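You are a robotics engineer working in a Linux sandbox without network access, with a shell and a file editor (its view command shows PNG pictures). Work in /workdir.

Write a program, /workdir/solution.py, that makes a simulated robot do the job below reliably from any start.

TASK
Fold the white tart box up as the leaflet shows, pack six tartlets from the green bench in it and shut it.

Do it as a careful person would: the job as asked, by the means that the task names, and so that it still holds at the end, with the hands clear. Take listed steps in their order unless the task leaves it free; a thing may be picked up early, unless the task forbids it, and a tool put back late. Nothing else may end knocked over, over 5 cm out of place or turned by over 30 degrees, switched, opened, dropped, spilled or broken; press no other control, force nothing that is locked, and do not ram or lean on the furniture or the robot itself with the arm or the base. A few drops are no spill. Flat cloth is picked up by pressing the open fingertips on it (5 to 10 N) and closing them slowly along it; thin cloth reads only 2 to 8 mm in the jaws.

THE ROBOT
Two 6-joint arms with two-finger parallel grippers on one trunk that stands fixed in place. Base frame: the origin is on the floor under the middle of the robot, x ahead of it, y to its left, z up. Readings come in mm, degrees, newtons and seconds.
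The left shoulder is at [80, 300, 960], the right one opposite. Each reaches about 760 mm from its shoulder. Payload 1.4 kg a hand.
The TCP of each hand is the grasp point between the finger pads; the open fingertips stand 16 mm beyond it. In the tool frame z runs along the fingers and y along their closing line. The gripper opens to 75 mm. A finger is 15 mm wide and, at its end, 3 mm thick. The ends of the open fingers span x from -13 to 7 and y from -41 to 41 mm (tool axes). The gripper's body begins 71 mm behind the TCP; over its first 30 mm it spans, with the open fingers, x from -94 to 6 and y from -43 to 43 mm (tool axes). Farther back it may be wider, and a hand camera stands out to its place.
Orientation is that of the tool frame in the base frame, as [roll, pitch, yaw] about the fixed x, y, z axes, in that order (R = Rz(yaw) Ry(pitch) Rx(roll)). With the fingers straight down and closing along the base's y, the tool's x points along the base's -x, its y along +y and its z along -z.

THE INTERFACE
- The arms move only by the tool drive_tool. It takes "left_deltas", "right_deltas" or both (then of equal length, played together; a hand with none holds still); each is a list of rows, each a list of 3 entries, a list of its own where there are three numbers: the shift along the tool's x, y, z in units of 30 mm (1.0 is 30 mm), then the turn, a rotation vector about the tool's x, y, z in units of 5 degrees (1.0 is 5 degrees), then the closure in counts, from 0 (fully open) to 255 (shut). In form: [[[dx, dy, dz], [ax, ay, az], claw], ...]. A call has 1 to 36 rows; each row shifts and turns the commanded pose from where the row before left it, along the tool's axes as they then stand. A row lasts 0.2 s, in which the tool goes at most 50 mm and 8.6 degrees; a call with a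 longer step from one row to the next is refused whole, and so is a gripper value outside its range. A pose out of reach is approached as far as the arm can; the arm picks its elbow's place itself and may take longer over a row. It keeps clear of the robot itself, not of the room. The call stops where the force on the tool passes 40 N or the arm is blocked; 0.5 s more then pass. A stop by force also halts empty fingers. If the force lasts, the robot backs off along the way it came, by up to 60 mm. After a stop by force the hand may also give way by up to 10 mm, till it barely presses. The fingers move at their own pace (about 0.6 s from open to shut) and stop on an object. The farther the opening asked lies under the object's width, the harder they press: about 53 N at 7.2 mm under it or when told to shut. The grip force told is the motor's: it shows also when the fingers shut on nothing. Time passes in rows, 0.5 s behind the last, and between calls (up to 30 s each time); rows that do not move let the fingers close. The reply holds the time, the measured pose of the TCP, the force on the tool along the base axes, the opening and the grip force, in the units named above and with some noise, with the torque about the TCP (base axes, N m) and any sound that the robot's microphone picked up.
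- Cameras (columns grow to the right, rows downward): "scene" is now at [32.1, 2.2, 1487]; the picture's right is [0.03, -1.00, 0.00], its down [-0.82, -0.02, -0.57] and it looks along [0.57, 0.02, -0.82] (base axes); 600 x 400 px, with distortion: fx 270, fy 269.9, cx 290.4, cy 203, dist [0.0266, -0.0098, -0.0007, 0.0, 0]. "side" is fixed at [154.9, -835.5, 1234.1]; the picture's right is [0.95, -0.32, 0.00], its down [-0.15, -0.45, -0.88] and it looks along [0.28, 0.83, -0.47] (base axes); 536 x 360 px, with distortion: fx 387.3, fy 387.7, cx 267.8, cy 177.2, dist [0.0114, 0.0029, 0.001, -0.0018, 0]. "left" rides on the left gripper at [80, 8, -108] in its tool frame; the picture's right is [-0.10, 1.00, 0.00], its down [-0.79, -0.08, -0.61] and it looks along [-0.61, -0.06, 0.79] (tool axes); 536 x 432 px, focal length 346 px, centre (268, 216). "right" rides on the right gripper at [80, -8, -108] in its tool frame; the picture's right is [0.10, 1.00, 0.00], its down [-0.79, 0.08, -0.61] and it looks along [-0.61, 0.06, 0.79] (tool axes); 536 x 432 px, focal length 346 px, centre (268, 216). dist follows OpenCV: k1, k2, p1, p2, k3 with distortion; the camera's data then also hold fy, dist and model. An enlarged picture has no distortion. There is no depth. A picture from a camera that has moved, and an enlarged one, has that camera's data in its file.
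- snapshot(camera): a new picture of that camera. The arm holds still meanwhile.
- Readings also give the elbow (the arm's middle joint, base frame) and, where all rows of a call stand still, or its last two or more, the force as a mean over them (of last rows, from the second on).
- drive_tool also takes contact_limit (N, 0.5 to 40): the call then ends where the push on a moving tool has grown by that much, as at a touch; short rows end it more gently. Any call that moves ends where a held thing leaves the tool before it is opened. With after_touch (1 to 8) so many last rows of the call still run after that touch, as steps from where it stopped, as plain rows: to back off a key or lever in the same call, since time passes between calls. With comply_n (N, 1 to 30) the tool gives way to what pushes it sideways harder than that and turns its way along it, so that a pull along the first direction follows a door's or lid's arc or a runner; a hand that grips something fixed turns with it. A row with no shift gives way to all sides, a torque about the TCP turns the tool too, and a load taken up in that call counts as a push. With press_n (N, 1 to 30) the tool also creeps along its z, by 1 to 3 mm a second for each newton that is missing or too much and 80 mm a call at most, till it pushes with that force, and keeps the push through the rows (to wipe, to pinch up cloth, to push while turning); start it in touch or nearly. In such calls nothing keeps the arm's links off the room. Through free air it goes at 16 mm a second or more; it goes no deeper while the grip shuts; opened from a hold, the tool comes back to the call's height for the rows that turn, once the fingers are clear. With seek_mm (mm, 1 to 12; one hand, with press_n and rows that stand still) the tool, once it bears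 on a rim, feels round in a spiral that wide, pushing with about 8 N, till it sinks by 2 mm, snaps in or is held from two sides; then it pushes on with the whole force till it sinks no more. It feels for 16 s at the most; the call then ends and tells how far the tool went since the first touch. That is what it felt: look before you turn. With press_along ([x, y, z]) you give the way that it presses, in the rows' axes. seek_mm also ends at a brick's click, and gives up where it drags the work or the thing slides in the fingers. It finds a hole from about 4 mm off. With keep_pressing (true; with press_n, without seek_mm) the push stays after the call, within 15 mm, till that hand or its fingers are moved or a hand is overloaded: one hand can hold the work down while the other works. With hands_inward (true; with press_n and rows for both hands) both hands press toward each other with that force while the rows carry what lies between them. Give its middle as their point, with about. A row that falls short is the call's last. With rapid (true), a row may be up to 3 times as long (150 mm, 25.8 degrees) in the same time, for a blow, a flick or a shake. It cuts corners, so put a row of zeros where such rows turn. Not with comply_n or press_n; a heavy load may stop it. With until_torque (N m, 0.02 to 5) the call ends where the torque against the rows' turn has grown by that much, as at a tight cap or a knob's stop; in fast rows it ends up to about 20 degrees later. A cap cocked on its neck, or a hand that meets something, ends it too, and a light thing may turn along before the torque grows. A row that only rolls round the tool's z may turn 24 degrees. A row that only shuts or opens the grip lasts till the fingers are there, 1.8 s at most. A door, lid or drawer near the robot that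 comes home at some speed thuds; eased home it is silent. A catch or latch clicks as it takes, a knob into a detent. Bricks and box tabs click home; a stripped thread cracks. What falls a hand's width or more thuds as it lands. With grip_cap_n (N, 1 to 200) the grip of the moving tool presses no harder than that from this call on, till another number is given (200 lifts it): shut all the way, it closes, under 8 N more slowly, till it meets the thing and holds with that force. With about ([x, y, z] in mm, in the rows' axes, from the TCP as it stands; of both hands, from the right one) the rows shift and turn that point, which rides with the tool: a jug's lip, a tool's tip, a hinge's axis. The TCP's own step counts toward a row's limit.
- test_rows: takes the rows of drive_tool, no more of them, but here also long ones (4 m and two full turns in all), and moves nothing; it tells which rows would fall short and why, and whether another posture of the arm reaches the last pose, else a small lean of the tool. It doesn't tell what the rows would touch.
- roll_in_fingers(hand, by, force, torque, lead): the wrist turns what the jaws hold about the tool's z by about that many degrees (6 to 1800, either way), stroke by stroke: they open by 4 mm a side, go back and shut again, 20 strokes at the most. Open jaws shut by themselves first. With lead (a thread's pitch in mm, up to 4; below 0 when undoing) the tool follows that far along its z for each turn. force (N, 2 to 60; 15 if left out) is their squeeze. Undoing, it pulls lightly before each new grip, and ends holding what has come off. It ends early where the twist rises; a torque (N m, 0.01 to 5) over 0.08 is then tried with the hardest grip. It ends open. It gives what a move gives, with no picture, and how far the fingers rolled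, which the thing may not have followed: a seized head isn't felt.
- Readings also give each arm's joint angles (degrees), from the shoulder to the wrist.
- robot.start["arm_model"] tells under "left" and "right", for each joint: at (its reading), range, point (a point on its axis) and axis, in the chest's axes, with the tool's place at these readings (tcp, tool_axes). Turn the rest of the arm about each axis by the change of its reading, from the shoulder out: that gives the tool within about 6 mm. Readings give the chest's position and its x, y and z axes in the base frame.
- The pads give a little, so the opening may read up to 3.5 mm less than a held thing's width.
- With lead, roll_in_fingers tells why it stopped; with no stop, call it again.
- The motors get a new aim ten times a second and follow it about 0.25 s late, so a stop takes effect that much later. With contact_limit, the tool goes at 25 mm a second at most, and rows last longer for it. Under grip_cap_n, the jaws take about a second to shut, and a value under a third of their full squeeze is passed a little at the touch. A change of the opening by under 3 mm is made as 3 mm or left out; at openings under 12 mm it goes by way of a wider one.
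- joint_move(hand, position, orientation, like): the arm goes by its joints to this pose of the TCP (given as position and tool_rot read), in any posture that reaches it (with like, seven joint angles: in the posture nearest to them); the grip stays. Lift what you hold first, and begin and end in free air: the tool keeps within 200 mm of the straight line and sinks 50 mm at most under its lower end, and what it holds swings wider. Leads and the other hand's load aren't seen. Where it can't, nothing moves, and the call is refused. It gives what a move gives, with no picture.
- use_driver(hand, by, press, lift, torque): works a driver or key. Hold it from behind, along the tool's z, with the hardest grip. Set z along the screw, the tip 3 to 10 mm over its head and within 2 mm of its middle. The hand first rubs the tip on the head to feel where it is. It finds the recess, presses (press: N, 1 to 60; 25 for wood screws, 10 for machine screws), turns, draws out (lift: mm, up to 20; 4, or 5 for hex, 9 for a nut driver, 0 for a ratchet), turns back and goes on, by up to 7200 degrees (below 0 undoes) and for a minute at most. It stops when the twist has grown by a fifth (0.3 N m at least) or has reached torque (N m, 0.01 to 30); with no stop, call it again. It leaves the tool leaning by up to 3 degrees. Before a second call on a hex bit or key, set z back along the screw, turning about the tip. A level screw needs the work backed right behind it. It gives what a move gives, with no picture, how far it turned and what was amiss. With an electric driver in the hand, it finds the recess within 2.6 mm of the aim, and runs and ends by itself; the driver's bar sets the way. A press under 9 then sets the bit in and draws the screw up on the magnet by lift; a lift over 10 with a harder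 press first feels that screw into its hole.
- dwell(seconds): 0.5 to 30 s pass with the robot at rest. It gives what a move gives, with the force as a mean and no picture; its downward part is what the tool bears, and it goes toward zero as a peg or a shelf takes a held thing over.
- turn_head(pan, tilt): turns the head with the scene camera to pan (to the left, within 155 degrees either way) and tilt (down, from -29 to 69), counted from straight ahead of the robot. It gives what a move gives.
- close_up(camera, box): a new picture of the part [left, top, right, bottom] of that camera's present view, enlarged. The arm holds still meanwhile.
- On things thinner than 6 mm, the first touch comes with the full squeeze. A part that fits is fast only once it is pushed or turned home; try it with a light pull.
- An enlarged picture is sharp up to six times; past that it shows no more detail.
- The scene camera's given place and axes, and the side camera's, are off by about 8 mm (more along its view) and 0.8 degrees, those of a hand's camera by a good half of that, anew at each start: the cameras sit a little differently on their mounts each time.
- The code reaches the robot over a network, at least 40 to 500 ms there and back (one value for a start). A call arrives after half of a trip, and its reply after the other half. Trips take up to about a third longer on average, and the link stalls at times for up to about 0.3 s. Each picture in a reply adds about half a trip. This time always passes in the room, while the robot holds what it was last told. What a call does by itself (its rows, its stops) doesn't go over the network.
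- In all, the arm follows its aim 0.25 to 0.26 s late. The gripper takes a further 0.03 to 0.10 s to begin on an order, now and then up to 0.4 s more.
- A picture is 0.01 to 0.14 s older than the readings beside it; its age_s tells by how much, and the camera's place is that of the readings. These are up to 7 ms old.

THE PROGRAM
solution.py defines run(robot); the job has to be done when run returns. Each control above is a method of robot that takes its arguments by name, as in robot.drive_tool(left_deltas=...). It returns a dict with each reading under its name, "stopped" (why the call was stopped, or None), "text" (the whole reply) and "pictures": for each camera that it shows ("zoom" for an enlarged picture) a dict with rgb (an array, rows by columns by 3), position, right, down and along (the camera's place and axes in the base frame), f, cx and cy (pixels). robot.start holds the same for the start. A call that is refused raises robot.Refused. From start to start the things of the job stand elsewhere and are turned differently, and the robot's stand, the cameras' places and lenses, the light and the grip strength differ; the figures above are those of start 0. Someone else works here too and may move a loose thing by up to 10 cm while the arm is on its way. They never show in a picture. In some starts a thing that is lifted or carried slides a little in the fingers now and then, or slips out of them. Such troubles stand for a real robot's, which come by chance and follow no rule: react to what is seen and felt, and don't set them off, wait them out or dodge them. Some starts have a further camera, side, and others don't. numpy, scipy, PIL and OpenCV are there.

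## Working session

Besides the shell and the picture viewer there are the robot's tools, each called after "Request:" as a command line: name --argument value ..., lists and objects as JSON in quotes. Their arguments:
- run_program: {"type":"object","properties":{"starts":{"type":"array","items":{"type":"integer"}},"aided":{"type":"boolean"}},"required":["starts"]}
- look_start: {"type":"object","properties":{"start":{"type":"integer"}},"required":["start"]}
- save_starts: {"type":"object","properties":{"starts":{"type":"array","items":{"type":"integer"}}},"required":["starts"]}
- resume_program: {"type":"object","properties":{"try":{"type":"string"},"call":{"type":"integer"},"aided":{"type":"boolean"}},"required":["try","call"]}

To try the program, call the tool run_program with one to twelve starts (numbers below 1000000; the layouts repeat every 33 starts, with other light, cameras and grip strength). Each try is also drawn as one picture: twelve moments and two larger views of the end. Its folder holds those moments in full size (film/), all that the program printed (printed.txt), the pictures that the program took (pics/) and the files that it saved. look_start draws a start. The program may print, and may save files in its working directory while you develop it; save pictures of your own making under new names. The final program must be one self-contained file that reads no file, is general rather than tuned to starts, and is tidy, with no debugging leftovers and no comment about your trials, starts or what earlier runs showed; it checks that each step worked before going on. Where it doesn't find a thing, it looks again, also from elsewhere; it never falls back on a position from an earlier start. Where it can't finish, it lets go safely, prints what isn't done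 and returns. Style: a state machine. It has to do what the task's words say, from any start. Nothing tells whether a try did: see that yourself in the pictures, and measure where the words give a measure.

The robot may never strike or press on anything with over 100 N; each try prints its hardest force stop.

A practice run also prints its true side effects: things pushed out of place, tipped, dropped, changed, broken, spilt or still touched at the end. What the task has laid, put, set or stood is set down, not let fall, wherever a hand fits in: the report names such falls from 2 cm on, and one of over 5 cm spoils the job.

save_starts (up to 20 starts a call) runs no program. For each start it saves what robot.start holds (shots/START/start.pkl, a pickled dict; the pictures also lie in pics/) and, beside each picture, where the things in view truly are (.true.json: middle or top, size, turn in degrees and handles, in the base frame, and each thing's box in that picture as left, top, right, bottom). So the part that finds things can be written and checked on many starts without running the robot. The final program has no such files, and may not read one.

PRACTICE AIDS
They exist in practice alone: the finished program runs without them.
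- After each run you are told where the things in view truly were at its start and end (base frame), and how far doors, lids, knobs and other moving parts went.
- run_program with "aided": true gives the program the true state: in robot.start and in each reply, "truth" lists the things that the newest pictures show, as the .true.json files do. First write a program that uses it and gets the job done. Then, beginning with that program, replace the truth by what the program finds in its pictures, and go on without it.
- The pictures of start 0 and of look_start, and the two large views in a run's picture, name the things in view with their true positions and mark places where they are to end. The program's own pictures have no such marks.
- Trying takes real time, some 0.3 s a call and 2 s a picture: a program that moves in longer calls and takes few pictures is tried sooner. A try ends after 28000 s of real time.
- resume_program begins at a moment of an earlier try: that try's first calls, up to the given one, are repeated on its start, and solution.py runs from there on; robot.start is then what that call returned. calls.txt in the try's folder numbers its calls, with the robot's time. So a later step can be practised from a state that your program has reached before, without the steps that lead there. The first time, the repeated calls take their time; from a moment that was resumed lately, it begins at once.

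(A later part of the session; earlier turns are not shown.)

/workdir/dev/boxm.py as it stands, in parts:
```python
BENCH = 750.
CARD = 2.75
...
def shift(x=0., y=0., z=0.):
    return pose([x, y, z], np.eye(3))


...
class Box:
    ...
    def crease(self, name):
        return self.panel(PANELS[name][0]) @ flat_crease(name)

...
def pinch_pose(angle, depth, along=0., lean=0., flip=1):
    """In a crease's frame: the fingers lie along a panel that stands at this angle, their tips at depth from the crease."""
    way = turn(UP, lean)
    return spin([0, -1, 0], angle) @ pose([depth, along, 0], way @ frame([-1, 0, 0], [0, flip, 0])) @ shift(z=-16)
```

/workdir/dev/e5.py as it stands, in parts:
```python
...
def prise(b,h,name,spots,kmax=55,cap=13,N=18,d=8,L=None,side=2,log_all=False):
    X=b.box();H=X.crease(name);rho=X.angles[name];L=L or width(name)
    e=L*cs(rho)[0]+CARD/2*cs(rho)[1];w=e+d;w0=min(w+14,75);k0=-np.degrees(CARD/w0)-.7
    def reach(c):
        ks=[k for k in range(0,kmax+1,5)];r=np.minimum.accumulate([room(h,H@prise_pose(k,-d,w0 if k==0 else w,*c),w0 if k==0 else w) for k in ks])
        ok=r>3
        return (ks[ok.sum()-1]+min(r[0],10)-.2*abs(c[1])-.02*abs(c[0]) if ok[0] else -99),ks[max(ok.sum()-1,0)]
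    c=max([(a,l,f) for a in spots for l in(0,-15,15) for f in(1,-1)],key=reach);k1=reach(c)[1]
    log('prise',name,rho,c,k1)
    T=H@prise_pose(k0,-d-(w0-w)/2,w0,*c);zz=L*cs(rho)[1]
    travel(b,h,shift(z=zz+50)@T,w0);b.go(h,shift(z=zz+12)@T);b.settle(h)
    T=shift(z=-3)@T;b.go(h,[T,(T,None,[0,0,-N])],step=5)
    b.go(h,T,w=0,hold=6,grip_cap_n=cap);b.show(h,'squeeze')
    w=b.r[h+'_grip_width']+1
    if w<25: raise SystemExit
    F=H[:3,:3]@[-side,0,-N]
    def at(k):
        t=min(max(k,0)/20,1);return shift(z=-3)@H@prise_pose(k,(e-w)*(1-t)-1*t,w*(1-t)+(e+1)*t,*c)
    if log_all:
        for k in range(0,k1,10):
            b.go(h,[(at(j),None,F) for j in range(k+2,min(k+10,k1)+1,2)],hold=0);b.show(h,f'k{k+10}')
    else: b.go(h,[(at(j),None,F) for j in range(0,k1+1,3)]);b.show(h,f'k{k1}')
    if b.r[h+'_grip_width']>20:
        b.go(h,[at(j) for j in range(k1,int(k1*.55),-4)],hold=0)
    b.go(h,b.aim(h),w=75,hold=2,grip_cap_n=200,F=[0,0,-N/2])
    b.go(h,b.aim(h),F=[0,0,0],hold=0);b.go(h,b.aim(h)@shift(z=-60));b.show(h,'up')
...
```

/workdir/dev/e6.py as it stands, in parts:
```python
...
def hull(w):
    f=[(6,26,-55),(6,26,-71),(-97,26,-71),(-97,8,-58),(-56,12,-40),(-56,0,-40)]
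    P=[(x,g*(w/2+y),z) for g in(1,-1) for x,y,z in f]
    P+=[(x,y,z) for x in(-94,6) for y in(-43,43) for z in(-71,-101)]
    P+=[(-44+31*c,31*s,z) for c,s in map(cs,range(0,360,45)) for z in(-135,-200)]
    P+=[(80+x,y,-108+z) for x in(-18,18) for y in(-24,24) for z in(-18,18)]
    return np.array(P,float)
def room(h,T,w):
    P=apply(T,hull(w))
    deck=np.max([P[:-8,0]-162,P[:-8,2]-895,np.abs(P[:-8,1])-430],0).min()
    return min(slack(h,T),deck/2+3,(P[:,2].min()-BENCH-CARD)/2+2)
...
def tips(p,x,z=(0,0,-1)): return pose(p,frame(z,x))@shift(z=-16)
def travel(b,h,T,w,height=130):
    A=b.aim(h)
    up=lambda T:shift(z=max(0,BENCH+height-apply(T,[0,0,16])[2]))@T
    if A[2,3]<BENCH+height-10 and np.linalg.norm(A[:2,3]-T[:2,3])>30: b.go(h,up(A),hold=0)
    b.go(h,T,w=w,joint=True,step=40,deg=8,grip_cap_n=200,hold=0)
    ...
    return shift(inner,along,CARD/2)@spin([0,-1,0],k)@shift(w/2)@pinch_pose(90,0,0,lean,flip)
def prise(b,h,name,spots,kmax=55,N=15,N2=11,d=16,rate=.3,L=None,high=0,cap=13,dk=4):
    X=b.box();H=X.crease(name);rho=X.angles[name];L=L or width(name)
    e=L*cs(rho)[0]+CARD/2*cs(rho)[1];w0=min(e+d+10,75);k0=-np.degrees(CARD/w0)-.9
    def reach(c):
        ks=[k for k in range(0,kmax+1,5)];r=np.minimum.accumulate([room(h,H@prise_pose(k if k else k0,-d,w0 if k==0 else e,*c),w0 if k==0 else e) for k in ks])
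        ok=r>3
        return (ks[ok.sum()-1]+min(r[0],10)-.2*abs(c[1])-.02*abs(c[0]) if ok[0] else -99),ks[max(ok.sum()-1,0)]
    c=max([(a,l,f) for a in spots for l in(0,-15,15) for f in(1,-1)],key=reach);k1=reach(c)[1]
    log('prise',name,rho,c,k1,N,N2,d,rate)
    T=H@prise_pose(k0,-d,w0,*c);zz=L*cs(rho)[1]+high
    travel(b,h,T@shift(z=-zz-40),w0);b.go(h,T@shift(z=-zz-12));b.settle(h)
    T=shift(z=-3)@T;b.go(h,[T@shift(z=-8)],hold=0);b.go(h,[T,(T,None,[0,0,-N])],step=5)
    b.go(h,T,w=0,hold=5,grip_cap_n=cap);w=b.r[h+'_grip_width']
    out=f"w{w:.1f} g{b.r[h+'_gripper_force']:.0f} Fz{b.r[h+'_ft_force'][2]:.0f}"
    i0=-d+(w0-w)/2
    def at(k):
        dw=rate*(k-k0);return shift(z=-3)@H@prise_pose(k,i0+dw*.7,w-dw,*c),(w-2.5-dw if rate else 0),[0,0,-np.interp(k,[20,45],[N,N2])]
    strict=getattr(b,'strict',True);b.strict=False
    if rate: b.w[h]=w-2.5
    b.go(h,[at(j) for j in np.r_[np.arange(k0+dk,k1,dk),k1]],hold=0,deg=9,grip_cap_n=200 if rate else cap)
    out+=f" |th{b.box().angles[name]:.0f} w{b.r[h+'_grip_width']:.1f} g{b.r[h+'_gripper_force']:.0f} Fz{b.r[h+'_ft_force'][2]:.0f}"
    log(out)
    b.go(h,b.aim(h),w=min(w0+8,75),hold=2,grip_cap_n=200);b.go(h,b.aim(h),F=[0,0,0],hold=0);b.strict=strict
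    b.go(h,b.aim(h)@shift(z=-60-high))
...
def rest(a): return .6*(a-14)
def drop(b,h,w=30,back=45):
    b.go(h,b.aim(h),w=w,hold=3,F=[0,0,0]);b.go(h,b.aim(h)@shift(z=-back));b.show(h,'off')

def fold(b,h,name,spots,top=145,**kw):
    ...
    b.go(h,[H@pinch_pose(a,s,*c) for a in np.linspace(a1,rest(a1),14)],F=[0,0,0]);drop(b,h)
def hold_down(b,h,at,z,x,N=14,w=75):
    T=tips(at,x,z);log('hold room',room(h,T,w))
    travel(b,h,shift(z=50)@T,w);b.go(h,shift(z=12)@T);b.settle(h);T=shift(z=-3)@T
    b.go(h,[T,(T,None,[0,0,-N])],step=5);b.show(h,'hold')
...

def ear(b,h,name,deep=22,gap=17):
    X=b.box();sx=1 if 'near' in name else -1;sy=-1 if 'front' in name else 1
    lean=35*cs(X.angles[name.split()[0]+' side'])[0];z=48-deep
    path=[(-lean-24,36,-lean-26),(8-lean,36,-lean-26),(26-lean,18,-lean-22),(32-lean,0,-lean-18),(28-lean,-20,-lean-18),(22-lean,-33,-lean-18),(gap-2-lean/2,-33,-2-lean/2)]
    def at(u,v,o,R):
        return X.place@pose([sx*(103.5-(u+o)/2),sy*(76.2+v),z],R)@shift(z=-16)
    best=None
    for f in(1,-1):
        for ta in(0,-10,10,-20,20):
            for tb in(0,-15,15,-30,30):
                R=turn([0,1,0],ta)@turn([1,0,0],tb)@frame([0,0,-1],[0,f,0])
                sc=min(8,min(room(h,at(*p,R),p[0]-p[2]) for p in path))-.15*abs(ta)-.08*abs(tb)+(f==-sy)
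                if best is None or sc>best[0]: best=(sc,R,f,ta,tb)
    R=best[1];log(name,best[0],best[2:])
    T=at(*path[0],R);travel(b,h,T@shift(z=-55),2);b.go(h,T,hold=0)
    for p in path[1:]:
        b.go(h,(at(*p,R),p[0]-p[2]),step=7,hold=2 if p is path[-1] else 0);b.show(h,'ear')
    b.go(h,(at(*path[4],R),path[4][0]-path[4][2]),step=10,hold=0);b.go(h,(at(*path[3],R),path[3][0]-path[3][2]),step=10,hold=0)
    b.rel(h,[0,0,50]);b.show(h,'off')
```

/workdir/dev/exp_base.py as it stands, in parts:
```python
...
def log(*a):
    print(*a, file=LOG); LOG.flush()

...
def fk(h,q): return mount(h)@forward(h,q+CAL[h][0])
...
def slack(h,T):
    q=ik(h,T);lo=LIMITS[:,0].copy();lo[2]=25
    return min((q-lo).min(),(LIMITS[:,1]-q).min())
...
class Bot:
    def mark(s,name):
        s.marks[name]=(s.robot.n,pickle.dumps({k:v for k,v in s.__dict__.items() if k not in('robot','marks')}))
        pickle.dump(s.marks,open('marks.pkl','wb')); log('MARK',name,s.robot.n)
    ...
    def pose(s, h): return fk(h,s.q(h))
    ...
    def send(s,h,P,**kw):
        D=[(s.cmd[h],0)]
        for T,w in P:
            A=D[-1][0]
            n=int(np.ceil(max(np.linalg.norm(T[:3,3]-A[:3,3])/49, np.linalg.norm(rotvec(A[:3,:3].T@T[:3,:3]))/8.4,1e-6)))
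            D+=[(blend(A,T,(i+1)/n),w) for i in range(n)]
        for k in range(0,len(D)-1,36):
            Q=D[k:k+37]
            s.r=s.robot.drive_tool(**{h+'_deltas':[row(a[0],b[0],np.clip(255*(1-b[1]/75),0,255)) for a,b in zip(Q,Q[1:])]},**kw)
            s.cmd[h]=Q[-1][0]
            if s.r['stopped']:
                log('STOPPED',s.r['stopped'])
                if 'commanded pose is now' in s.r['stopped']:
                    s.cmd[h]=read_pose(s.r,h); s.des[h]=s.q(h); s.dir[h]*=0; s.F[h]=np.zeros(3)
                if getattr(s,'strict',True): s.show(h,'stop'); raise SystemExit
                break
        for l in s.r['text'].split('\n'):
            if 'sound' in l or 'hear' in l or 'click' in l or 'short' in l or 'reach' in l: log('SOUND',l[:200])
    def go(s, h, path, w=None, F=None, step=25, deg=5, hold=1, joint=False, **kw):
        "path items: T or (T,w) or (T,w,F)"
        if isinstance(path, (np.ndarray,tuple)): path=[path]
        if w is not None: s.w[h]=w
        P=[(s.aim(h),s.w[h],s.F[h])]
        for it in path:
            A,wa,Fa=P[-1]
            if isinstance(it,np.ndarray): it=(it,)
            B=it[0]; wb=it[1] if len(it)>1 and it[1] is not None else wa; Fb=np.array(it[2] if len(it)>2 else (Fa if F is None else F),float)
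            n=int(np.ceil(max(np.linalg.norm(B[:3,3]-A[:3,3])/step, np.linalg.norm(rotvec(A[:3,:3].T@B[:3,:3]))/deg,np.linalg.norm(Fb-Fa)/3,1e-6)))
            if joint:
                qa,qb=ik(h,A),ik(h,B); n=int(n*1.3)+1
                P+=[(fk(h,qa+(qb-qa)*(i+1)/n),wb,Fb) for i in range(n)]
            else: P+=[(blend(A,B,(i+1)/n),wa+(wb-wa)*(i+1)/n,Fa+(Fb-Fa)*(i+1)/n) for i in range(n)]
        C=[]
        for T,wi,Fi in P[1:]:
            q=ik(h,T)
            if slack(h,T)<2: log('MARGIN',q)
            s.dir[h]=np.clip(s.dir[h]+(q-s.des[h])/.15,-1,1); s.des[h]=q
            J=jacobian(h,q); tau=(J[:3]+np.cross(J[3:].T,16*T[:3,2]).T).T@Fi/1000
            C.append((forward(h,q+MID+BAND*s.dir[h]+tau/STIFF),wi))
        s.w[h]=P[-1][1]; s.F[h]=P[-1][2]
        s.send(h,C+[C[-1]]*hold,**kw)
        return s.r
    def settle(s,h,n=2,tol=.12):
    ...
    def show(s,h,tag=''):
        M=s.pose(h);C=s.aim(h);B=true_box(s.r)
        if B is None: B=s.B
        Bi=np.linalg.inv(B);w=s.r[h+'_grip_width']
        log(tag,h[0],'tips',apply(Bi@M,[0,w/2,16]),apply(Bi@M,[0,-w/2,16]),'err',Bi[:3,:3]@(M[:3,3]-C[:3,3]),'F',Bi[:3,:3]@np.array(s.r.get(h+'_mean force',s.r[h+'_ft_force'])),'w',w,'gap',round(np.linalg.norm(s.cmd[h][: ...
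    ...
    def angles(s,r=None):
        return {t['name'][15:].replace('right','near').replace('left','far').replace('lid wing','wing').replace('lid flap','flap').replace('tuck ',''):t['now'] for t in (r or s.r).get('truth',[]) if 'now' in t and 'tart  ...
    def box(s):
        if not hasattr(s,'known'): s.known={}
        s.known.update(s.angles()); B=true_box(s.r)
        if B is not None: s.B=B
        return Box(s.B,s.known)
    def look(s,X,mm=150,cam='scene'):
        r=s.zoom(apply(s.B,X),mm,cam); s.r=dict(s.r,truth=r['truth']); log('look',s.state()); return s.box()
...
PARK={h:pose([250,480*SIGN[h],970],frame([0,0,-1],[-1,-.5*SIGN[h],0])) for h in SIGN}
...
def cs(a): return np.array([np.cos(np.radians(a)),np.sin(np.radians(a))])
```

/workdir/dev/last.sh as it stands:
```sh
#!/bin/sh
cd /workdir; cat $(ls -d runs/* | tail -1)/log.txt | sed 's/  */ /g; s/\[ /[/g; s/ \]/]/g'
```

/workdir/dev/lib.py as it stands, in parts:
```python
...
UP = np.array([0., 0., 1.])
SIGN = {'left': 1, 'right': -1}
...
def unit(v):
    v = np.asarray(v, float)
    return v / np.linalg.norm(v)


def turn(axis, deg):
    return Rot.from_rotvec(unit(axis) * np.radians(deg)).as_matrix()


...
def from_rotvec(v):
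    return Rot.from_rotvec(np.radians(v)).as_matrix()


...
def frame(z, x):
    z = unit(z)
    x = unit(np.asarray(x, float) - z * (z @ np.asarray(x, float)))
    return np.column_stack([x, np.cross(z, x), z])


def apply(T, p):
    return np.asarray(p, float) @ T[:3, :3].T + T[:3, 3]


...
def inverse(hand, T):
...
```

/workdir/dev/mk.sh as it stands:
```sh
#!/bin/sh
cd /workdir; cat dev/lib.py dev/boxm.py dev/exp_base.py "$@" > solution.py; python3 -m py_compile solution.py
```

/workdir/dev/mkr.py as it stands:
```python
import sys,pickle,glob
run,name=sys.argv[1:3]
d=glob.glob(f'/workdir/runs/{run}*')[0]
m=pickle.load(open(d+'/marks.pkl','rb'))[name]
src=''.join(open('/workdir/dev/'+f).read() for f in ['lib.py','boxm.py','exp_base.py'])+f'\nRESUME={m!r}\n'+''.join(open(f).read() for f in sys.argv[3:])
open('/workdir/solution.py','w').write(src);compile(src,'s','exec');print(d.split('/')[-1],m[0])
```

```bash
cd /workdir; dev/last.sh | sed 's/ 22 18 6 0//; s/ns=85//; s/n.e=-11//g' | cut -c1-130
```

```text
look box[361.0, -186.0, 752.0] y-179 t0   
prise far side 0.0 (0, 0, 1) 55
STOPPED stopped in row 15 (right hand): the arm was blocked (hand on something outside); the commanded pose is now the measured on
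w52.2 g14 Fz26 |th7 w0.0 g21 Fz0
look box[347.0, -187.0, 751.0] y-178 t0 fs=7 
prise far side 6.9 (0, 0, 1) 55
STOPPED stopped in row 15 (right hand): the arm was blocked; the commanded pose is now the measured one
w47.4 g14 Fz28 |th65 w43.3 g6 Fz5
look box[344.0, -187.0, 752.0] y-178 t0 fs=31 
prise far side 30.6 (0, 0, 1) 55
STOPPED stopped in row 3 (right hand): the force on the tool passed its limit at 40 N (the readings are from after the stop); the 
stop r tips [-148.9 0.9 -0.2] [-90.7 1. 6.2] err [0. 0. 0.] F [0.6 -0.2 2.3] w 58.5 gap 0 box[342.0, -187.0, 752.0] y-178 t0 fs=29
```

```bash
cd /workdir
cat dev/lib.py dev/boxm.py dev/exp_base.py dev/e6.py > /tmp/e.py; cat >> /tmp/e.py <<'E'
for y in (-190,-300,-360):
  for xn in (230,260,300,340,380):
    out=[]
    for t in (65,):
      for lean in (0,-25,25,-45,45):
        best=0
        for f in (1,-1):
          for phi in range(80,150,2):
            H=pose([xn,y,750+255*np.sin(np.radians(t))],turn(UP,180))@pose([0,0,0],np.eye(3))
            T=H@pinch_pose(phi,30,30,lean,f)
            if room('right',T,3)>3: best=max(best,phi)
        out.append(best)
    print(y,xn,out)
E
cd /tmp; python3 e.py
```

```text
-190 230 [84, 0, 90, 0, 0]
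-190 260 [86, 0, 90, 0, 84]
-190 300 [88, 0, 92, 0, 90]
-190 340 [88, 0, 92, 0, 92]
-190 380 [86, 0, 92, 0, 92]
-300 230 [82, 0, 0, 0, 0]
-300 260 [86, 82, 0, 0, 0]
-300 300 [88, 86, 80, 0, 0]
-300 340 [88, 88, 82, 82, 0]
-300 380 [88, 88, 82, 82, 0]
-360 230 [84, 92, 0, 84, 0]
-360 260 [86, 92, 0, 90, 0]
-360 300 [88, 94, 0, 94, 0]
-360 340 [88, 94, 0, 94, 0]
-360 380 [86, 92, 0, 94, 0]
```

```bash
cd /workdir; python3 - <<'E'
s=open('/workdir/dev/e6.py').read()
s=s.replace("def prise(b,h,name,spots,kmax=55,N=15,N2=11,d=16,rate=.3,L=None,high=0,cap=13,dk=4):","def prise(b,h,name,spots,kmax=55,d=6,rate=0,L=None,high=0,cap=15,dk=4):")
s=s.replace("    e=L*cs(rho)[0]+CARD/2*cs(rho)[1];w0=min(e+d+10,75)","    N,N2=(21,14) if rho<15 else (13,10)\n    e=L*cs(rho)[0]+CARD/2*cs(rho)[1];w0=min(e+d+10,75)")
s=s.replace("log('prise',name,rho,c,k1,N,N2,d,rate)","log('prise',name,rho,c,k1)").replace("log('STOPPED'","log('STOPPED'")
open('/workdir/dev/e6.py','w').write(s)
s=open('/workdir/dev/exp_base.py').read()
s=s.replace("log('STOPPED',s.r['stopped'])","log('STOPPED',s.r['stopped'][8:75])").replace("if slack(h,T)<2: log('MARGIN',q)","if slack(h,T)<1: log('MARGIN',q); raise SystemExit")
open('/workdir/dev/exp_base.py','w').write(s)
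E
cat > dev/x.py <<'E'
def run(robot):
    b=Bot(robot); h='right'; name='far side'
    b.look([-130,0,0],80)
    fold(b,h,name,(-40,0,40),140);b.look([-130,0,0],80);b.mark('far')
    X=b.box();z=unit([.45,-.55,-.7])
    hold_down(b,'left',apply(X.place,[0,-168,CARD]),z,[.6,-.8,0],N=8,w=0);b.mark('held')
    b.look([-100,-100,20],60);ear(b,h,'far front ear');b.look([-100,-100,20],90)
    b.look([100,-100,20],60);ear(b,h,'near front ear');b.look([100,-100,20],90);b.mark('ears')
E
python3 dev/mkr.py 016 near dev/e6.py dev/x.py
```

```text
016_start0 32
```

Request:
resume_program --try "016_start0" --call 32 --aided true

```text
start 0: the program ran to its end; ended at 187 s after 52 calls; force stops 1, the hardest at 44 N; side effects: none; picture: runs/026_start0/film.png
truly, at the start (base frame, mm): white tart box middle [441.0, -94.0, 751.0], turned 165.0 degrees; tartlet middle [388.0, 171.0, 760.0], turned -89.0 degrees; white tart box inside top [441.0, -96.0, 753.0], turned 165.0 degrees; tartlet middle [389.0, 295.0, 760.0], turned -41.0 degrees; tartlet middle [580.0, 150.0, 760.0], turned 87.0 degrees; tartlet middle [463.0, 152.0, 760.0], turned -25.0 degrees; tartlet middle [619.0, 256.0, 760.0], turned 123.0 degrees; tartlet middle [482.0, 294.0, 760.0], turned 22.0 degrees; white tart box right side middle [317.0, -60.0, 751.0], turned to 0.0 degrees (shut 90.0, open 0.0); white tart box right back ear middle [290.0, -160.0, 751.0], turned to 0.0 degrees (shut 90.0, open 0.0); white tart box right front ear middle [345.0, 41.0, 751.0], turned to -0.0 degrees (shut 90.0, open 0.0); white tart box back wall middle [414.0, -194.0, 751.0], turned to -0.0 degrees (shut 90.0, open 0.0); white tart box right lid wing middle [273.0, -261.0, 751.0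], turned to 0.0 degrees (shut 90.0, open 0.0); white tart box front wall middle [468.0, 6.0, 751.0], turned to -0.0 degrees (shut 90.0, open 0.0); white tart box wall top middle [476.0, 33.0, 751.0], turned to -0.0 degrees (shut 90.0, open 0.0); white tart box inner wall middle [483.0, 59.0, 751.0], turned to -0.0 degrees (shut 90.0, open 0.0)
truly, at the end (base frame, mm): white tart box middle [345.0, -182.0, 752.0], turned -179.0 degrees; tartlet middle [388.0, 171.0, 760.0], turned -89.0 degrees; white tart box inside top [345.0, -184.0, 753.0], turned -179.0 degrees; tartlet middle [389.0, 295.0, 760.0], turned -41.0 degrees; tartlet middle [580.0, 150.0, 760.0], turned 87.0 degrees; tartlet middle [463.0, 152.0, 760.0], turned -25.0 degrees; tartlet middle [619.0, 256.0, 760.0], turned 123.0 degrees; tartlet middle [482.0, 294.0, 760.0], turned 22.0 degrees; white tart box left side middle [456.0, -180.0, 775.0], turned to 72.2 degrees (shut 90.0, open 0.0); white tart box left back ear middle [458.0, -284.0, 775.0], turned to -1.0 degrees (shut 90.0, open 0.0); white tart box left front ear middle [455.0, -75.0, 775.0], turned to -1.0 degrees (shut 90.0, open 0.0); white tart box back wall middle [346.0, -286.0, 751.0], turned to -0.0 degrees (shut 90.0, open 0.0); white tart box front wall middle [343.0, -78.0, 752.0], turned to 0.2 degrees (shut 90.0, open 0.0); white tart box wall top middle [343.0, -50.0, 752.0], turned to -0.0 degrees (shut 90.0, open 0.0); white tart box inner wall middle [343.0, -23.0, 752.0], turned to -0.0 degrees (shut 90.0, open 0.0); white tart box left lid wing middle [466.0, -386.0, 752.0], turned to 0.2 degrees (shut 90.0, open 0.0)
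truly, parts that move: white tart box right side turns from 90 (shut) to 0 (open) degrees: 0 at the start, 0 to 85.4 on the way, 84.7 at the end; white tart box right back ear turns from 90 (shut) to 0 (open) degrees: 0 at the start, -11.2 to 0 on the way, -11.2 at the end; white tart box right front ear turns from 90 (shut) to 0 (open) degrees: -0 at the start, -11 to -0 on the way, -11 at the end; white tart box back wall turns from 90 (shut) to 0 (open) degrees: -0 at the start, -0.2 to -0 on the way, -0 at the end; white tart box right lid wing turns from 90 (shut) to 0 (open) degrees: 0 at the start, 0 to 0.2 on the way, 0.2 at the end; white tart box front wall turns from 90 (shut) to 0 (open) degrees: -0 at the start, -0 to 0.2 on the way, 0.2 at the end; white tart box wall top turns from 90 (shut) to 0 (open) degrees: -0 at the start, -0 to -0 on the way, -0 at the end; white tart box inner wall turns from 90 (shut) to 0 (open) degrees: -0 at the start, -0 to -0 on the way, -0 at the end
```

```bash
cd /workdir; dev/last.sh | cut -c1-170
```

```text
look box[361.0, -186.0, 752.0] y-179 t0 ns=85 nbe=-11 nfe=-11
prise far side 0.0 (0, 0, 1) 55
w51.4 g15 Fz26 |th9 w9.6 g0 Fz18
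look box[360.0, -186.0, 752.0] y-179 t0 fs=9 ns=85
prise far side 9.3 (0, 0, 1) 55
w50.3 g11 Fz25 |th67 w44.0 g11 Fz23
look box[358.0, -186.0, 752.0] y-179 t0 fs=32 ns=85
prise far side 32.0 (0, 0, 1) 55
STOPPED in row 13 (right hand): the force on the tool passed its limit at 4
w2.6 g18 Fz21 |th111 w13.7 g16 Fz6
look box[359.0, -185.0, 752.0] y-179 t0 fs=57 ns=85
pinch far side (77.4, 51.244357931254996, 23.669061370195145, (0, 0, 1), 140.0, 2.93093862980485)
shut r tips [-113.2 0.2 25.] [-111.1 0.2 25.6] err [13.8 0.7 -2.4] F [8.6 1.5 0.5] w 2.2 gap 17 box[341.0, -186.0, 752.0] y-179 t0 fs=72
top r tips [-87.4 1.5 16.4] [-86. 1.5 14.8] err [4.1 2.3 -2.5] F [1. 0.2 13.5] w 2.2 gap 39 box[333.0, -187.0, 751.0] y-179 t0 fs=138 fbe=-2 ffe=-2 ns=85
off r tips [-133.5 3.3 60.2] [-104.4 3.3 68.8] err [-2.3 -0.7 -6.4] F [2.8 -0.2 -4.] w 30.3 gap 26 box[345.0, -182.0, 752.0] y-179 t0 fs=72
look box[345.0, -182.0, 752.0] y-179 t0 fs=72
MARK far 84
hold room -55.15789066473104
MARGIN [22.1 22.5 135.6 -7.6 86.8 124.2]
```

```bash
cd /workdir; python3 - <<'E'
s=open('/workdir/dev/e6.py').read()
s=s.replace("""def hold_down(b,h,at,z,x,N=14,w=75):
    T=tips(at,x,z);log('hold room',room(h,T,w))""","""def hold_down(b,h,at,z,N=14,w=75):
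    def sc(T): return min(room(h,T,w),15)+min(apply(T,hull(w))[:,2].min()-BENCH,40)/4
    T=max([tips(at,[*cs(a),0],z) for a in range(0,360,15)],key=sc);log('hold room',room(h,T,w),T[:3,0])""")
open('/workdir/dev/e6.py','w').write(s)
E
cat > dev/x.py <<'E'
def run(robot):
    b=Bot(robot); h='right'
    X=b.box();z=unit([.35,-.55,-.75])
    hold_down(b,'left',apply(X.place,[0,-168,CARD]),z,N=8,w=0);b.mark('held')
    b.look([-100,-100,20],60);ear(b,h,'far front ear');b.look([-100,-100,20],90);b.mark('ear1')
    b.look([100,-100,20],60);ear(b,h,'near front ear');b.look([100,-100,20],90);b.mark('ears')
E
python3 dev/mkr.py 026 far dev/e6.py dev/x.py
```

```text
026_start0 84
```

Request:
resume_program --try "026_start0" --call 84 --aided true

```text
start 0: the program ran to its end; ended at 198 s after 6 calls; force stops 1, the hardest at 44 N; side effects: tart box inner is still touched; picture: runs/027_start0/film.png
truly, at the start (base frame, mm): white tart box middle [441.0, -94.0, 751.0], turned 165.0 degrees; tartlet middle [388.0, 171.0, 760.0], turned -89.0 degrees; white tart box inside top [441.0, -96.0, 753.0], turned 165.0 degrees; tartlet middle [389.0, 295.0, 760.0], turned -41.0 degrees; tartlet middle [580.0, 150.0, 760.0], turned 87.0 degrees; tartlet middle [463.0, 152.0, 760.0], turned -25.0 degrees; tartlet middle [619.0, 256.0, 760.0], turned 123.0 degrees; tartlet middle [482.0, 294.0, 760.0], turned 22.0 degrees; white tart box right side middle [317.0, -60.0, 751.0], turned to 0.0 degrees (shut 90.0, open 0.0); white tart box right back ear middle [290.0, -160.0, 751.0], turned to 0.0 degrees (shut 90.0, open 0.0); white tart box right front ear middle [345.0, 41.0, 751.0], turned to -0.0 degrees (shut 90.0, open 0.0); white tart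 box back wall middle [414.0, -194.0, 751.0], turned to -0.0 degrees (shut 90.0, open 0.0); white tart box right lid wing middle [273.0, -261.0, 751.0], turned to 0.0 degrees (shut 90.0, open 0.0); white tart box front wall middle [468.0, 6.0, 751.0], turned to -0.0 degrees (shut 90.0, open 0.0); white tart box wall top middle [476.0, 33.0, 751.0], turned to -0.0 degrees (shut 90.0, open 0.0); white tart box inner wall middle [483.0, 59.0, 751.0], turned to -0.0 degrees (shut 90.0, open 0.0)
truly, at the end (base frame, mm): white tart box middle [347.0, -191.0, 752.0], turned -180.0 degrees; tartlet middle [388.0, 171.0, 760.0], turned -89.0 degrees; white tart box inside top [347.0, -192.0, 753.0], turned -180.0 degrees; tartlet middle [389.0, 295.0, 760.0], turned -41.0 degrees; tartlet middle [580.0, 150.0, 760.0], turned 87.0 degrees; tartlet middle [463.0, 152.0, 760.0], turned -25.0 degrees; tartlet middle [619.0, 256.0, 760.0], turned 123.0 degrees; tartlet middle [482.0, 294.0, 760.0], turned 22.0 degrees; white tart box inner wall middle [347.0, -32.0, 751.0], turned to 0.0 degrees (shut 90.0, open 0.0); white tart box wall top middle [347.0, -59.0, 751.0], turned to -0.0 degrees (shut 90.0, open 0.0); white tart box left side middle [459.0, -190.0, 775.0], turned to 72.1 degrees (shut 90.0, open 0.0); white tart box front wall middle [347.0, -87.0, 752.0], turned to -0.0 degrees (shut 90.0, open 0.0); white tart box left front ear middle [459.0, -86.0, 775.0], turned to -1.0 degrees (shut 90.0, open 0.0); white tart box left back ear middle [460.0, -294.0, 775.0], turned to -1.0 degrees (shut 90.0, open 0.0); white tart box right front ear middle [235.0, -87.0, 775.0], turned to -10.9 degrees (shut 90.0, open 0.0); white tart box back wall middle [348.0, -295.0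, 752.0], turned to -0.0 degrees (shut 90.0, open 0.0)
truly, parts that move: white tart box right side turns from 90 (shut) to 0 (open) degrees: 0 at the start, 0 to 85.4 on the way, 84.7 at the end; white tart box right back ear turns from 90 (shut) to 0 (open) degrees: 0 at the start, -11.2 to 0 on the way, -11.2 at the end; white tart box right front ear turns from 90 (shut) to 0 (open) degrees: -0 at the start, -11 to -0 on the way, -10.9 at the end; white tart box back wall turns from 90 (shut) to 0 (open) degrees: -0 at the start, -0.2 to -0 on the way, -0 at the end; white tart box right lid wing turns from 90 (shut) to 0 (open) degrees: 0 at the start, 0 to 0.2 on the way, 0.2 at the end; white tart box front wall turns from 90 (shut) to 0 (open) degrees: -0 at the start, -0 to 0.2 on the way, -0 at the end; white tart box wall top turns from 90 (shut) to 0 (open) degrees: -0 at the start, -0 to -0 on the way, -0 at the end; white tart box inner wall turns from 90 (shut) to 0 (open) degrees: -0 at the start, -0 to -0 on the way, 0 at the end
```

```bash
cd /workdir; dev/last.sh | cut -c1-190
```

```text
hold room 20.253187698052102 [-0.9 -0.2 -0.3]
hold l tips [1.7 -172.4 1.4] [1.7 -172.4 1.4] err [-3.2 4.3 1.3] F [4.5 -6.6 18.5] w 0.0 gap 67 box[347.0, -191.0, 752.0] y-180 t0 fs=72 nfe=-11
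MARK held 89
look box[347.0, -191.0, 752.0] y-180 t0 fs=72 nfe=-11
far front ear 9.0 (1, 0, 0)
MARGIN [9.3 48.5 56.7 88.8 87.9 100.2]
```

```bash
cd /workdir; python3 - <<'E'
s=open('/workdir/dev/e6.py').read()
s=s.replace("sc=min(8,min(room(h,at(*p,R),p[0]-p[2]) for p in path))-.15","sc=min(8,min(room(h,shift(z=dz)@at(*p,R),p[0]-p[2]) for p in path for dz in(0,58)))-.15")
s=s.replace("travel(b,h,T@shift(z=-55),2)","travel(b,h,shift(z=55)@T,2)")
s=s.replace("""    if A[2,3]<BENCH+height-10 and np.linalg.norm(A[:2,3]-T[:2,3])>30: b.go(h,up(A),hold=0)""","""    if A[2,3]<BENCH+height-10 and np.linalg.norm(A[:2,3]-T[:2,3])>30 and slack(h,up(A))>2: b.go(h,up(A),hold=0)""")
open('/workdir/dev/e6.py','w').write(s)
E
cat > dev/x.py <<'E'
def run(robot):
    b=Bot(robot); h='right'
    b.look([-100,-100,20],60);ear(b,h,'far front ear');b.look([-100,-100,20],90);b.mark('ear1')
    b.look([100,-100,20],60);ear(b,h,'near front ear');b.look([100,-100,20],90);b.mark('ears')
E
python3 dev/mkr.py 027 held dev/e6.py dev/x.py
```

```text
027_start0 89
```

Request:
resume_program --try "027_start0" --call 89 --aided true

```text
start 0: the program ran to its end; ended at 237 s after 27 calls; force stops 0; side effects: tart box inner is still touched; picture: runs/028_start0/film.png
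truly, at the start (base frame, mm): white tart box middle [441.0, -94.0, 751.0], turned 165.0 degrees; tartlet middle [388.0, 171.0, 760.0], turned -89.0 degrees; white tart box inside top [441.0, -96.0, 753.0], turned 165.0 degrees; tartlet middle [389.0, 295.0, 760.0], turned -41.0 degrees; tartlet middle [580.0, 150.0, 760.0], turned 87.0 degrees; tartlet middle [463.0, 152.0, 760.0], turned -25.0 degrees; tartlet middle [619.0, 256.0, 760.0], turned 123.0 degrees; tartlet middle [482.0, 294.0, 760.0], turned 22.0 degrees; white tart box right side middle [317.0, -60.0, 751.0], turned to 0.0 degrees (shut 90.0, open 0.0); white tart box right back ear middle [290.0, -160.0, 751.0], turned to 0.0 degrees (shut 90.0, open 0.0); white tart box right front ear middle [345.0, 41.0, 751.0], turned to -0.0 degrees (shut 90.0, open 0.0); white tart box back wall middle [414.0, -194.0, 751.0], turned to -0.0 degrees (shut 90.0, open 0.0); white tart box right lid wing middle [273.0, -261.0, 751.0], turned to 0.0 degrees (shut 90.0, open 0.0); white tart box front wall middle [468.0, 6.0, 751.0], turned to -0.0 degrees (shut 90.0, open 0.0); white tart box wall top middle [476.0, 33.0, 751.0], turned to -0.0 degrees (shut 90.0, open 0.0); white tart box inner wall middle [483.0, 59.0, 751.0], turned to -0.0 degrees (shut 90.0, open 0.0)
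truly, at the end (base frame, mm): white tart box middle [341.0, -198.0, 752.0], turned 178.0 degrees; tartlet middle [388.0, 171.0, 760.0], turned -89.0 degrees; white tart box inside top [341.0, -200.0, 753.0], turned 178.0 degrees; tartlet middle [389.0, 295.0, 760.0], turned -41.0 degrees; tartlet middle [580.0, 150.0, 760.0], turned 87.0 degrees; tartlet middle [463.0, 152.0, 760.0], turned -25.0 degrees; tartlet middle [619.0, 256.0, 760.0], turned 123.0 degrees; tartlet middle [482.0, 294.0, 760.0], turned 22.0 degrees; white tart box inner wall middle [347.0, -39.0, 751.0], turned to 0.4 degrees (shut 90.0, open 0.0); white tart box wall top middle [346.0, -67.0, 752.0], turned to 0.0 degrees (shut 90.0, open 0.0); white tart box right front ear middle [240.0, -89.0, 776.0], turned to 1.6 degrees (shut 90.0, open 0.0); white tart box front wall middle [345.0, -94.0, 752.0], turned to -0.5 degrees (shut 90.0, open 0.0); white tart box right side middle [235.0, -194.0, 776.0], turned to 85.4 degrees (shut 90.0, open 0.0); white tart box left front ear middle [454.0, -98.0, 776.0], turned to 4.4 degrees (shut 90.0, open 0.0); white tart box right back ear middle [226.0, -297.0, 775.0], turned to -11.1 degrees (shut 90.0, open 0.0); white tart box left side middle [453.0, -202.0, 775.0], turned to 72.0 degrees (shut 90.0, open 0.0)
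truly, parts that move: white tart box right side turns from 90 (shut) to 0 (open) degrees: 0 at the start, 0 to 113.6 on the way, 85.4 at the end; white tart box right back ear turns from 90 (shut) to 0 (open) degrees: 0 at the start, -11.1 to 0 on the way, -11.1 at the end; white tart box right front ear turns from 90 (shut) to 0 (open) degrees: -0 at the start, -10.9 to 12.9 on the way, 1.6 at the end; white tart box back wall turns from 90 (shut) to 0 (open) degrees: -0 at the start, -0 to 0.3 on the way, -0 at the end; white tart box right lid wing turns from 90 (shut) to 0 (open) degrees: 0 at the start, 0 to 0 on the way, 0 at the end; white tart box front wall turns from 90 (shut) to 0 (open) degrees: -0 at the start, -4.2 to 0.2 on the way, -0.5 at the end; white tart box wall top turns from 90 (shut) to 0 (open) degrees: -0 at the start, -0 to 1.2 on the way, 0 at the end; white tart box inner wall turns from 90 (shut) to 0 (open) degrees: -0 at the start, -0 to 2 on the way, 0.4 at the end
```

```bash
cd /workdir; dev/last.sh | cut -c1-190
```

```text
look box[347.0, -191.0, 752.0] y-180 t0 fs=72 nfe=-11
far front ear 9.0 (1, 0, 0)
ear r tips [-107.8 -110.4 13.7] [-142.2 -110.5 12.9] err [-2.1 1.6 -12.7] F [-14.7 -7.4 -2.5] w 34.4 gap 24 box[347.0, -191.0, 752.0] y-180 t0 ffe=12 fs=93 nfe=-11 ns=85
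ear r tips [-100.6 -105. 16.5] [-148.3 -107. 16.6] err [-7.6 -5.6 -9.4] F [-11.2 -9.8 -1.8] w 47.7 gap 22 box[339.0, -193.0, 752.0] y178 t1 ffe=17 fw=-2 fs=102 nfe=-11 ns=85
ear r tips [-101.1 -98.8 18.9] [-151.5 -104.3 19.4] err [-8. -8.4 -6.9] F [-10.1 -8.9 -0.7] w 50.7 gap 20 box[327.0, -195.0, 752.0] y174 t0 ffe=16 fw=-2 fs=102 nfe=-11 ns=85
ear r tips [-107.2 -77.6 17.7] [-154.3 -83.2 17.5] err [-7. -3.5 -8.4] F [-9.8 -8.7 -2.] w 47.4 gap 19 box[324.0, -196.0, 752.0] y173 t0 ffe=6 fs=102 nfe=-11 ns=85
ear r tips [-113.9 -61.8 16.2] [-153.9 -66.6 15.8] err [-5.7 0. -10.] F [-9.1 -7.8 -2.3] w 40.3 gap 20 box[324.0, -196.0, 752.0] y173 t0 ffe=6 fs=97 nfe=-11 ns=85
ear r tips [-113.2 -63. 16.5] [-129.7 -65.1 16.2] err [-3.1 -1.1 -9.7] F [-10.8 -5.3 -2.3] w 16.6 gap 20 box[324.0, -196.0, 752.0] y173 t0 ffe=6 fs=96 nfe=-11 ns=85
off r tips [-99.2 -94.6 73.5] [-147.8 -102.4 72.3] err [-2.9 2.3 -3.1] F [0.6 1.1 -3.6] w 49.2 gap 24 box[319.0, -196.0, 752.0] y171 t0 ffe=4 fs=72 nfe=-11 ns=85
look box[319.0, -196.0, 752.0] y171 t0 ffe=4 fs=72 nfe=-11 ns=85
MARK ear1 102
look box[319.0, -196.0, 752.0] y171 t0 ffe=4 fs=72 nfe=-11 ns=85
near front ear 7.5 (1, -10, 0)
ear r tips [138.8 -108.6 31.2] [105.7 -107.9 23.6] err [5.6 3.4 1.2] F [6.2 5.7 1.1] w 34.0 gap 11 box[319.0, -196.0, 752.0] y171 t0 nfe=12 ns=97 ffe=4 nbe=-11 fs=72
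ear r tips [139.2 -108.1 33.8] [92.4 -106.5 23.2] err [6.6 -9.1 2.3] F [-1.3 -9.3 -0.3] w 48.1 gap 17 box[326.0, -197.0, 753.0] y173 t1 iw=2 nfe=13 wt=1 fw=-4 ns=113 ffe=4 nbe=-11 fs=72
ear r tips [141.7 -102.7 35.9] [92.2 -97.1 24.5] err [5.5 -10.4 4.1] F [-2.9 -9.7 -0.4] w 51.1 gap 17 box[340.0, -198.0, 753.0] y178 t1 iw=2 nfe=11 wt=1 fw=-4 ns=113 ffe=4 nbe=-11 fs=72
ear r tips [143.1 -77. 34.4] [99.7 -71.6 24.6] err [5.5 -4.8 3.4] F [-2.2 -7.3 -1.6] w 44.8 gap 14 box[340.0, -198.0, 752.0] y178 t0 nfe=6 ns=110 fw=-1 ffe=4 nbe=-11
ear r tips [142.9 -61.5 34.] [104.5 -56.8 25.4] err [3.3 -2.2 3.5] F [-2.7 -6.4 -2.1] w 39.6 gap 11 box[340.0, -198.0, 752.0] y178 t0 nfe=4 ns=106 fw=-1 ffe=4 nbe=-11
ear r tips [127.5 -57.4 30.] [111.5 -55.3 26.2] err [5. -0.3 1.9] F [7.1 2.8 1.8] w 16.6 gap 11 box[340.0, -198.0, 752.0] y178 t0 nfe=2 ns=98 ffe=4 nbe=-11
off r tips [134.6 -101.4 90.2] [85.8 -94.9 79.6] err [-2.1 -9. 8.8] F [-0.2 0.7 -3.4] w 50.3 gap 5 box[341.0, -198.0, 752.0] y178 t0 nfe=2 ns=86 ffe=4 nbe=-11 fs=72
look box[341.0, -198.0, 752.0] y178 t0 nfe=2 ns=85 ffe=4 nbe=-11 fs=72
MARK ears 116
```

```bash
cd /workdir
python3 - <<'E'
s=open('/workdir/dev/e6.py').read()
s=s[:s.index('def ear(')]
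s+='''
def ear(b,h,name,top=150,s=38,deep=21):
    X=b.box();a0=X.angles[name];A=np.linspace(a0,top,20);side=name.split()[0]+' side';rho=X.angles[side]
    def at(a,sig,f,l):
        H=Box(X.place,X.angles|{side:sig}).crease(name);up=np.sign(H[2,1])
        return H@pinch_pose(a,s,up*(46.7-deep)-H[:3,1]@(H[:3,3]-apply(X.crease(side),[0,0,0]))*0,(90+l)*up,f)
    def sc(c): return min(8,min(room(h,at(a,*c)@shift(z=dz),20) for a,dz in [(a,0) for a in A[::2]]+[(a0,-55),(85,-45),(top,0)]))-.08*abs(c[0]-88)-.08*abs(c[2])
    c=max([(sig,f,l) for sig in(80,90,100,110) for f in(1,-1) for l in(0,-15,15)],key=sc);log(name,a0,c,sc(c))
    T=at(a0,*c);T0=T.copy();T0[:3,3]=at(a0,(rho+c[0])/2,*c[1:])[:3,3];w=26+abs(rho-c[0])*.6
    travel(b,h,T0@shift(z=-55),w);b.go(h,T0@shift(z=-30));b.settle(h);b.go(h,T0,step=6);b.go(h,(T,0),hold=3,step=3);b.show(h,'shut')
    for part in np.array_split(A,3):
        b.go(h,[at(a,*c) for a in part],deg=8);b.show(h,f'{part[-1]:.0f}')
    b.go(h,[at(a,*c) for a in np.linspace(top,rest(top+4),10)],deg=8);drop(b,h,26,45)
'''
open('/workdir/dev/e6.py','w').write(s)
E
python3 dev/mkr.py 027 held dev/e6.py dev/x.py
```

```text
027_start0 89
```

Request:
resume_program --try "027_start0" --call 89 --aided true

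```text
start 0: the program ran to its end; ended at 239 s after 23 calls; force stops 0; side effects: tart box right front ear is still touched; tart box right side is still touched; picture: runs/029_start0/film.png
truly, at the start (base frame, mm): white tart box middle [441.0, -94.0, 751.0], turned 165.0 degrees; tartlet middle [388.0, 171.0, 760.0], turned -89.0 degrees; white tart box inside top [441.0, -96.0, 753.0], turned 165.0 degrees; tartlet middle [389.0, 295.0, 760.0], turned -41.0 degrees; tartlet middle [580.0, 150.0, 760.0], turned 87.0 degrees; tartlet middle [463.0, 152.0, 760.0], turned -25.0 degrees; tartlet middle [619.0, 256.0, 760.0], turned 123.0 degrees; tartlet middle [482.0, 294.0, 760.0], turned 22.0 degrees; white tart box right side middle [317.0, -60.0, 751.0], turned to 0.0 degrees (shut 90.0, open 0.0); white tart box right back ear middle [290.0, -160.0, 751.0], turned to 0.0 degrees (shut 90.0, open 0.0); white tart box right front ear middle [345.0, 41.0, 751.0], turned to -0.0 degrees (shut 90.0, open 0.0); white tart box back wall middle [414.0, -194.0, 751.0], turned to -0.0 degrees (shut 90.0, open 0.0); white tart box right lid wing middle [273.0, -261.0, 751.0], turned to 0.0 degrees (shut 90.0, open 0.0); white tart box front wall middle [468.0, 6.0, 751.0], turned to -0.0 degrees (shut 90.0, open 0.0); white tart box wall top middle [476.0, 33.0, 751.0], turned to -0.0 degrees (shut 90.0, open 0.0); white tart box inner wall middle [483.0, 59.0, 751.0], turned to -0.0 degrees (shut 90.0, open 0.0)
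truly, at the end (base frame, mm): white tart box middle [528.0, -225.0, 753.0], turned -94.0 degrees; white tart box inside top [530.0, -226.0, 755.0], turned -94.0 degrees; tartlet middle [389.0, 295.0, 760.0], turned -41.0 degrees; tartlet middle [580.0, 150.0, 760.0], turned 87.0 degrees; tartlet middle [463.0, 152.0, 760.0], turned -25.0 degrees; tartlet middle [619.0, 256.0, 760.0], turned 123.0 degrees; tartlet middle [482.0, 294.0, 760.0], turned 22.0 degrees; white tart box right front ear middle [448.0, -302.0, 786.0], turned to 91.8 degrees (shut 90.0, open 0.0); white tart box right side middle [521.0, -336.0, 777.0], turned to 74.6 degrees (shut 90.0, open 0.0); white tart box front wall middle [424.0, -218.0, 756.0], turned to 0.4 degrees (shut 90.0, open 0.0); white tart box wall top middle [397.0, -216.0, 757.0], turned to -0.4 degrees (shut 90.0, open 0.0); white tart box inner wall middle [369.0, -214.0, 757.0], turned to -0.3 degrees (shut 90.0, open 0.0); white tart box left front ear middle [432.0, -109.0, 780.0], turned to 4.1 degrees (shut 90.0, open 0.0); white tart box right back ear middle [623.0, -348.0, 773.0], turned to -10.5 degrees (shut 90.0, open 0.0); white tart box back wall middle [631.0, -233.0, 751.0], turned to 1.3 degrees (shut 90.0, open 0.0); white tart box left side middle [536.0, -114.0, 777.0], turned to 72.1 degrees (shut 90.0, open 0.0)
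truly, parts that move: white tart box right side turns from 90 (shut) to 0 (open) degrees: 0 at the start, 0 to 84.7 on the way, 74.6 at the end; white tart box right back ear turns from 90 (shut) to 0 (open) degrees: 0 at the start, -10.5 to 0 on the way, -10.5 at the end; white tart box right front ear turns from 90 (shut) to 0 (open) degrees: -0 at the start, -10.9 to 91.8 on the way, 91.8 at the end; white tart box back wall turns from 90 (shut) to 0 (open) degrees: -0 at the start, -0.1 to 3.9 on the way, 1.3 at the end; white tart box right lid wing turns from 90 (shut) to 0 (open) degrees: 0 at the start, 0 to 0 on the way, 0 at the end; white tart box front wall turns from 90 (shut) to 0 (open) degrees: -0 at the start, -0.7 to 0.4 on the way, 0.4 at the end; white tart box wall top turns from 90 (shut) to 0 (open) degrees: -0 at the start, -1.3 to -0 on the way, -0.4 at the end; white tart box inner wall turns from 90 (shut) to 0 (open) degrees: -0 at the start, -0.6 to 0.3 on the way, -0.3 at the end
```

```bash
cd /workdir; dev/last.sh | cut -c1-190
```

```text
look box[347.0, -191.0, 752.0] y-180 t0 fs=72 nfe=-11 ns=85
far front ear -1.0 (90, 1, 15) 3.6565412572019644
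shut r tips [-107.7 -111.7 15.6] [-105.5 -111.7 15.6] err [-2.9 2.3 -11.4] F [-11.1 -0.7 -0.1] w 2.2 gap 23 box[347.0, -191.0, 752.0] y-180 t0 ffe=-2 fs=88 nfe=-11 ns=85
47 r tips [-102.6 -106.5 20.9] [-100.4 -106.3 21.] err [-7.5 -6.1 -6.2] F [6.5 -4.1 2.] w 2.2 gap 11 box[415.0, -226.0, 755.0] y-140 t2 ffe=6 fs=88 wt=-1 nfe=-11 ns=85 bw=2
102 r tips [-100.4 -110.5 25.1] [-97.9 -110. 25.2] err [7.5 -1.2 -2.1] F [6.5 -10.6 2.1] w 2.6 gap 7 box[520.0, -232.0, 756.0] y-91 t3 ffe=10 fs=85 wt=-1 fbe=-2 nfe=-11 ns=85 bw=3
150 r tips [-94.9 -103.7 30.6] [-86.3 -96.7 30.4] err [7.3 -21.6 3.] F [-3.1 9.4 0.2] w 11.1 gap 30 box[524.0, -231.0, 757.0] y-80 t4 ffe=42 fs=70 wt=-1 nfe=-11 ns=85 bw=4
off r tips [-118.7 -96.5 62.7] [-92.6 -99.6 63.2] err [1.8 1.4 -7.7] F [1.9 -8.8 0.6] w 26.3 gap 5 box[525.0, -218.0, 752.0] y-89 t0 ffe=4 fs=72 fbe=-2 nfe=-11 ns=85
look box[525.0, -218.0, 752.0] y-89 t0 ffe=4 fs=72 fbe=-2 nfe=-11 ns=85
MARK ear1 103
look box[525.0, -218.0, 752.0] y-89 t0 ffe=4 fs=72 fbe=-2 nfe=-11 ns=85
near front ear -10.9 (80, -1, 15) -24.21750391982823
shut r tips [115.2 -119.3 21.] [117.3 -119. 20.6] err [1.2 -5. -4.8] F [-0.9 -2.7 3.5] w 2.2 gap 9 box[525.0, -218.0, 752.0] y-89 t0 nfe=-11 ns=80 ffe=4 fs=72 nbe=-10
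40 r tips [87.6 -110.5 29.3] [90.8 -112.4 28.9] err [1.8 -9.5 -1.9] F [0.5 6.6 -0.5] w 3.7 gap 19 box[528.0, -224.0, 752.0] y-94 t1 nfe=31 ns=78 ffe=4 nbe=-10 fs=72
99 r tips [69. -70. 35.6] [68.9 -72.2 35.7] err [-1.1 -3.4 2.5] F [2. 5.9 0.8] w 2.2 gap 13 box[528.0, -225.0, 753.0] y-94 t1 nfe=92 ns=75 ffe=4 nbe=-10 bw=1 fs=72
MARGIN [-14.9 35.4 110.2 29.6 67.3 121.2]
```

```bash
cd /workdir
cat > dev/x.py <<'E'
def run(robot):
    b=Bot(robot); rng=np.random.default_rng(1); D=[]
    for h in ('left','right'):
        o='left' if h=='right' else 'right'
        b.go(o,PARK[o],joint=True,step=40,deg=8)
        for i in range(14):
            while True:
                p=[rng.uniform(260,560),SIGN[h]*rng.uniform(-120,380),rng.uniform(860,900)]
                T=pose(p,from_rotvec([rng.uniform(-40,40),rng.uniform(-50,20),0])@frame([0,0,-1],[*cs(rng.uniform(100,260)),0]))
                if room(h,T,75)>10: break
            b.go(h,T,joint=True,step=40,deg=8,hold=1)
            for j in range(4):
                D.append((h,inverse(h,b.cmd[h]),b.q(h),b.des[h].copy(),b.dir[h].copy(),np.array(b.r[h+'_ft_force']),np.array(b.r[h+'_moment'])))
                if j==3: break
                sc=(.5,2,4)[j]
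                q=b.des[h]+rng.uniform(.3,1,6)*rng.choice([-1,1],6)*sc*[.7,.5,.7,1,1,1]
                if fk(h,q)[2,3]<835 or room(h,fk(h,q),75)<4: q=2*b.des[h]-q
                if room(h,fk(h,q),75)<3: continue
                b.go(h,fk(h,q),step=6,deg=2)
    pickle.dump(D,open('data.pkl','wb'))
E
dev/mk.sh dev/e6.py dev/x.py
```

```text
(no output)
```

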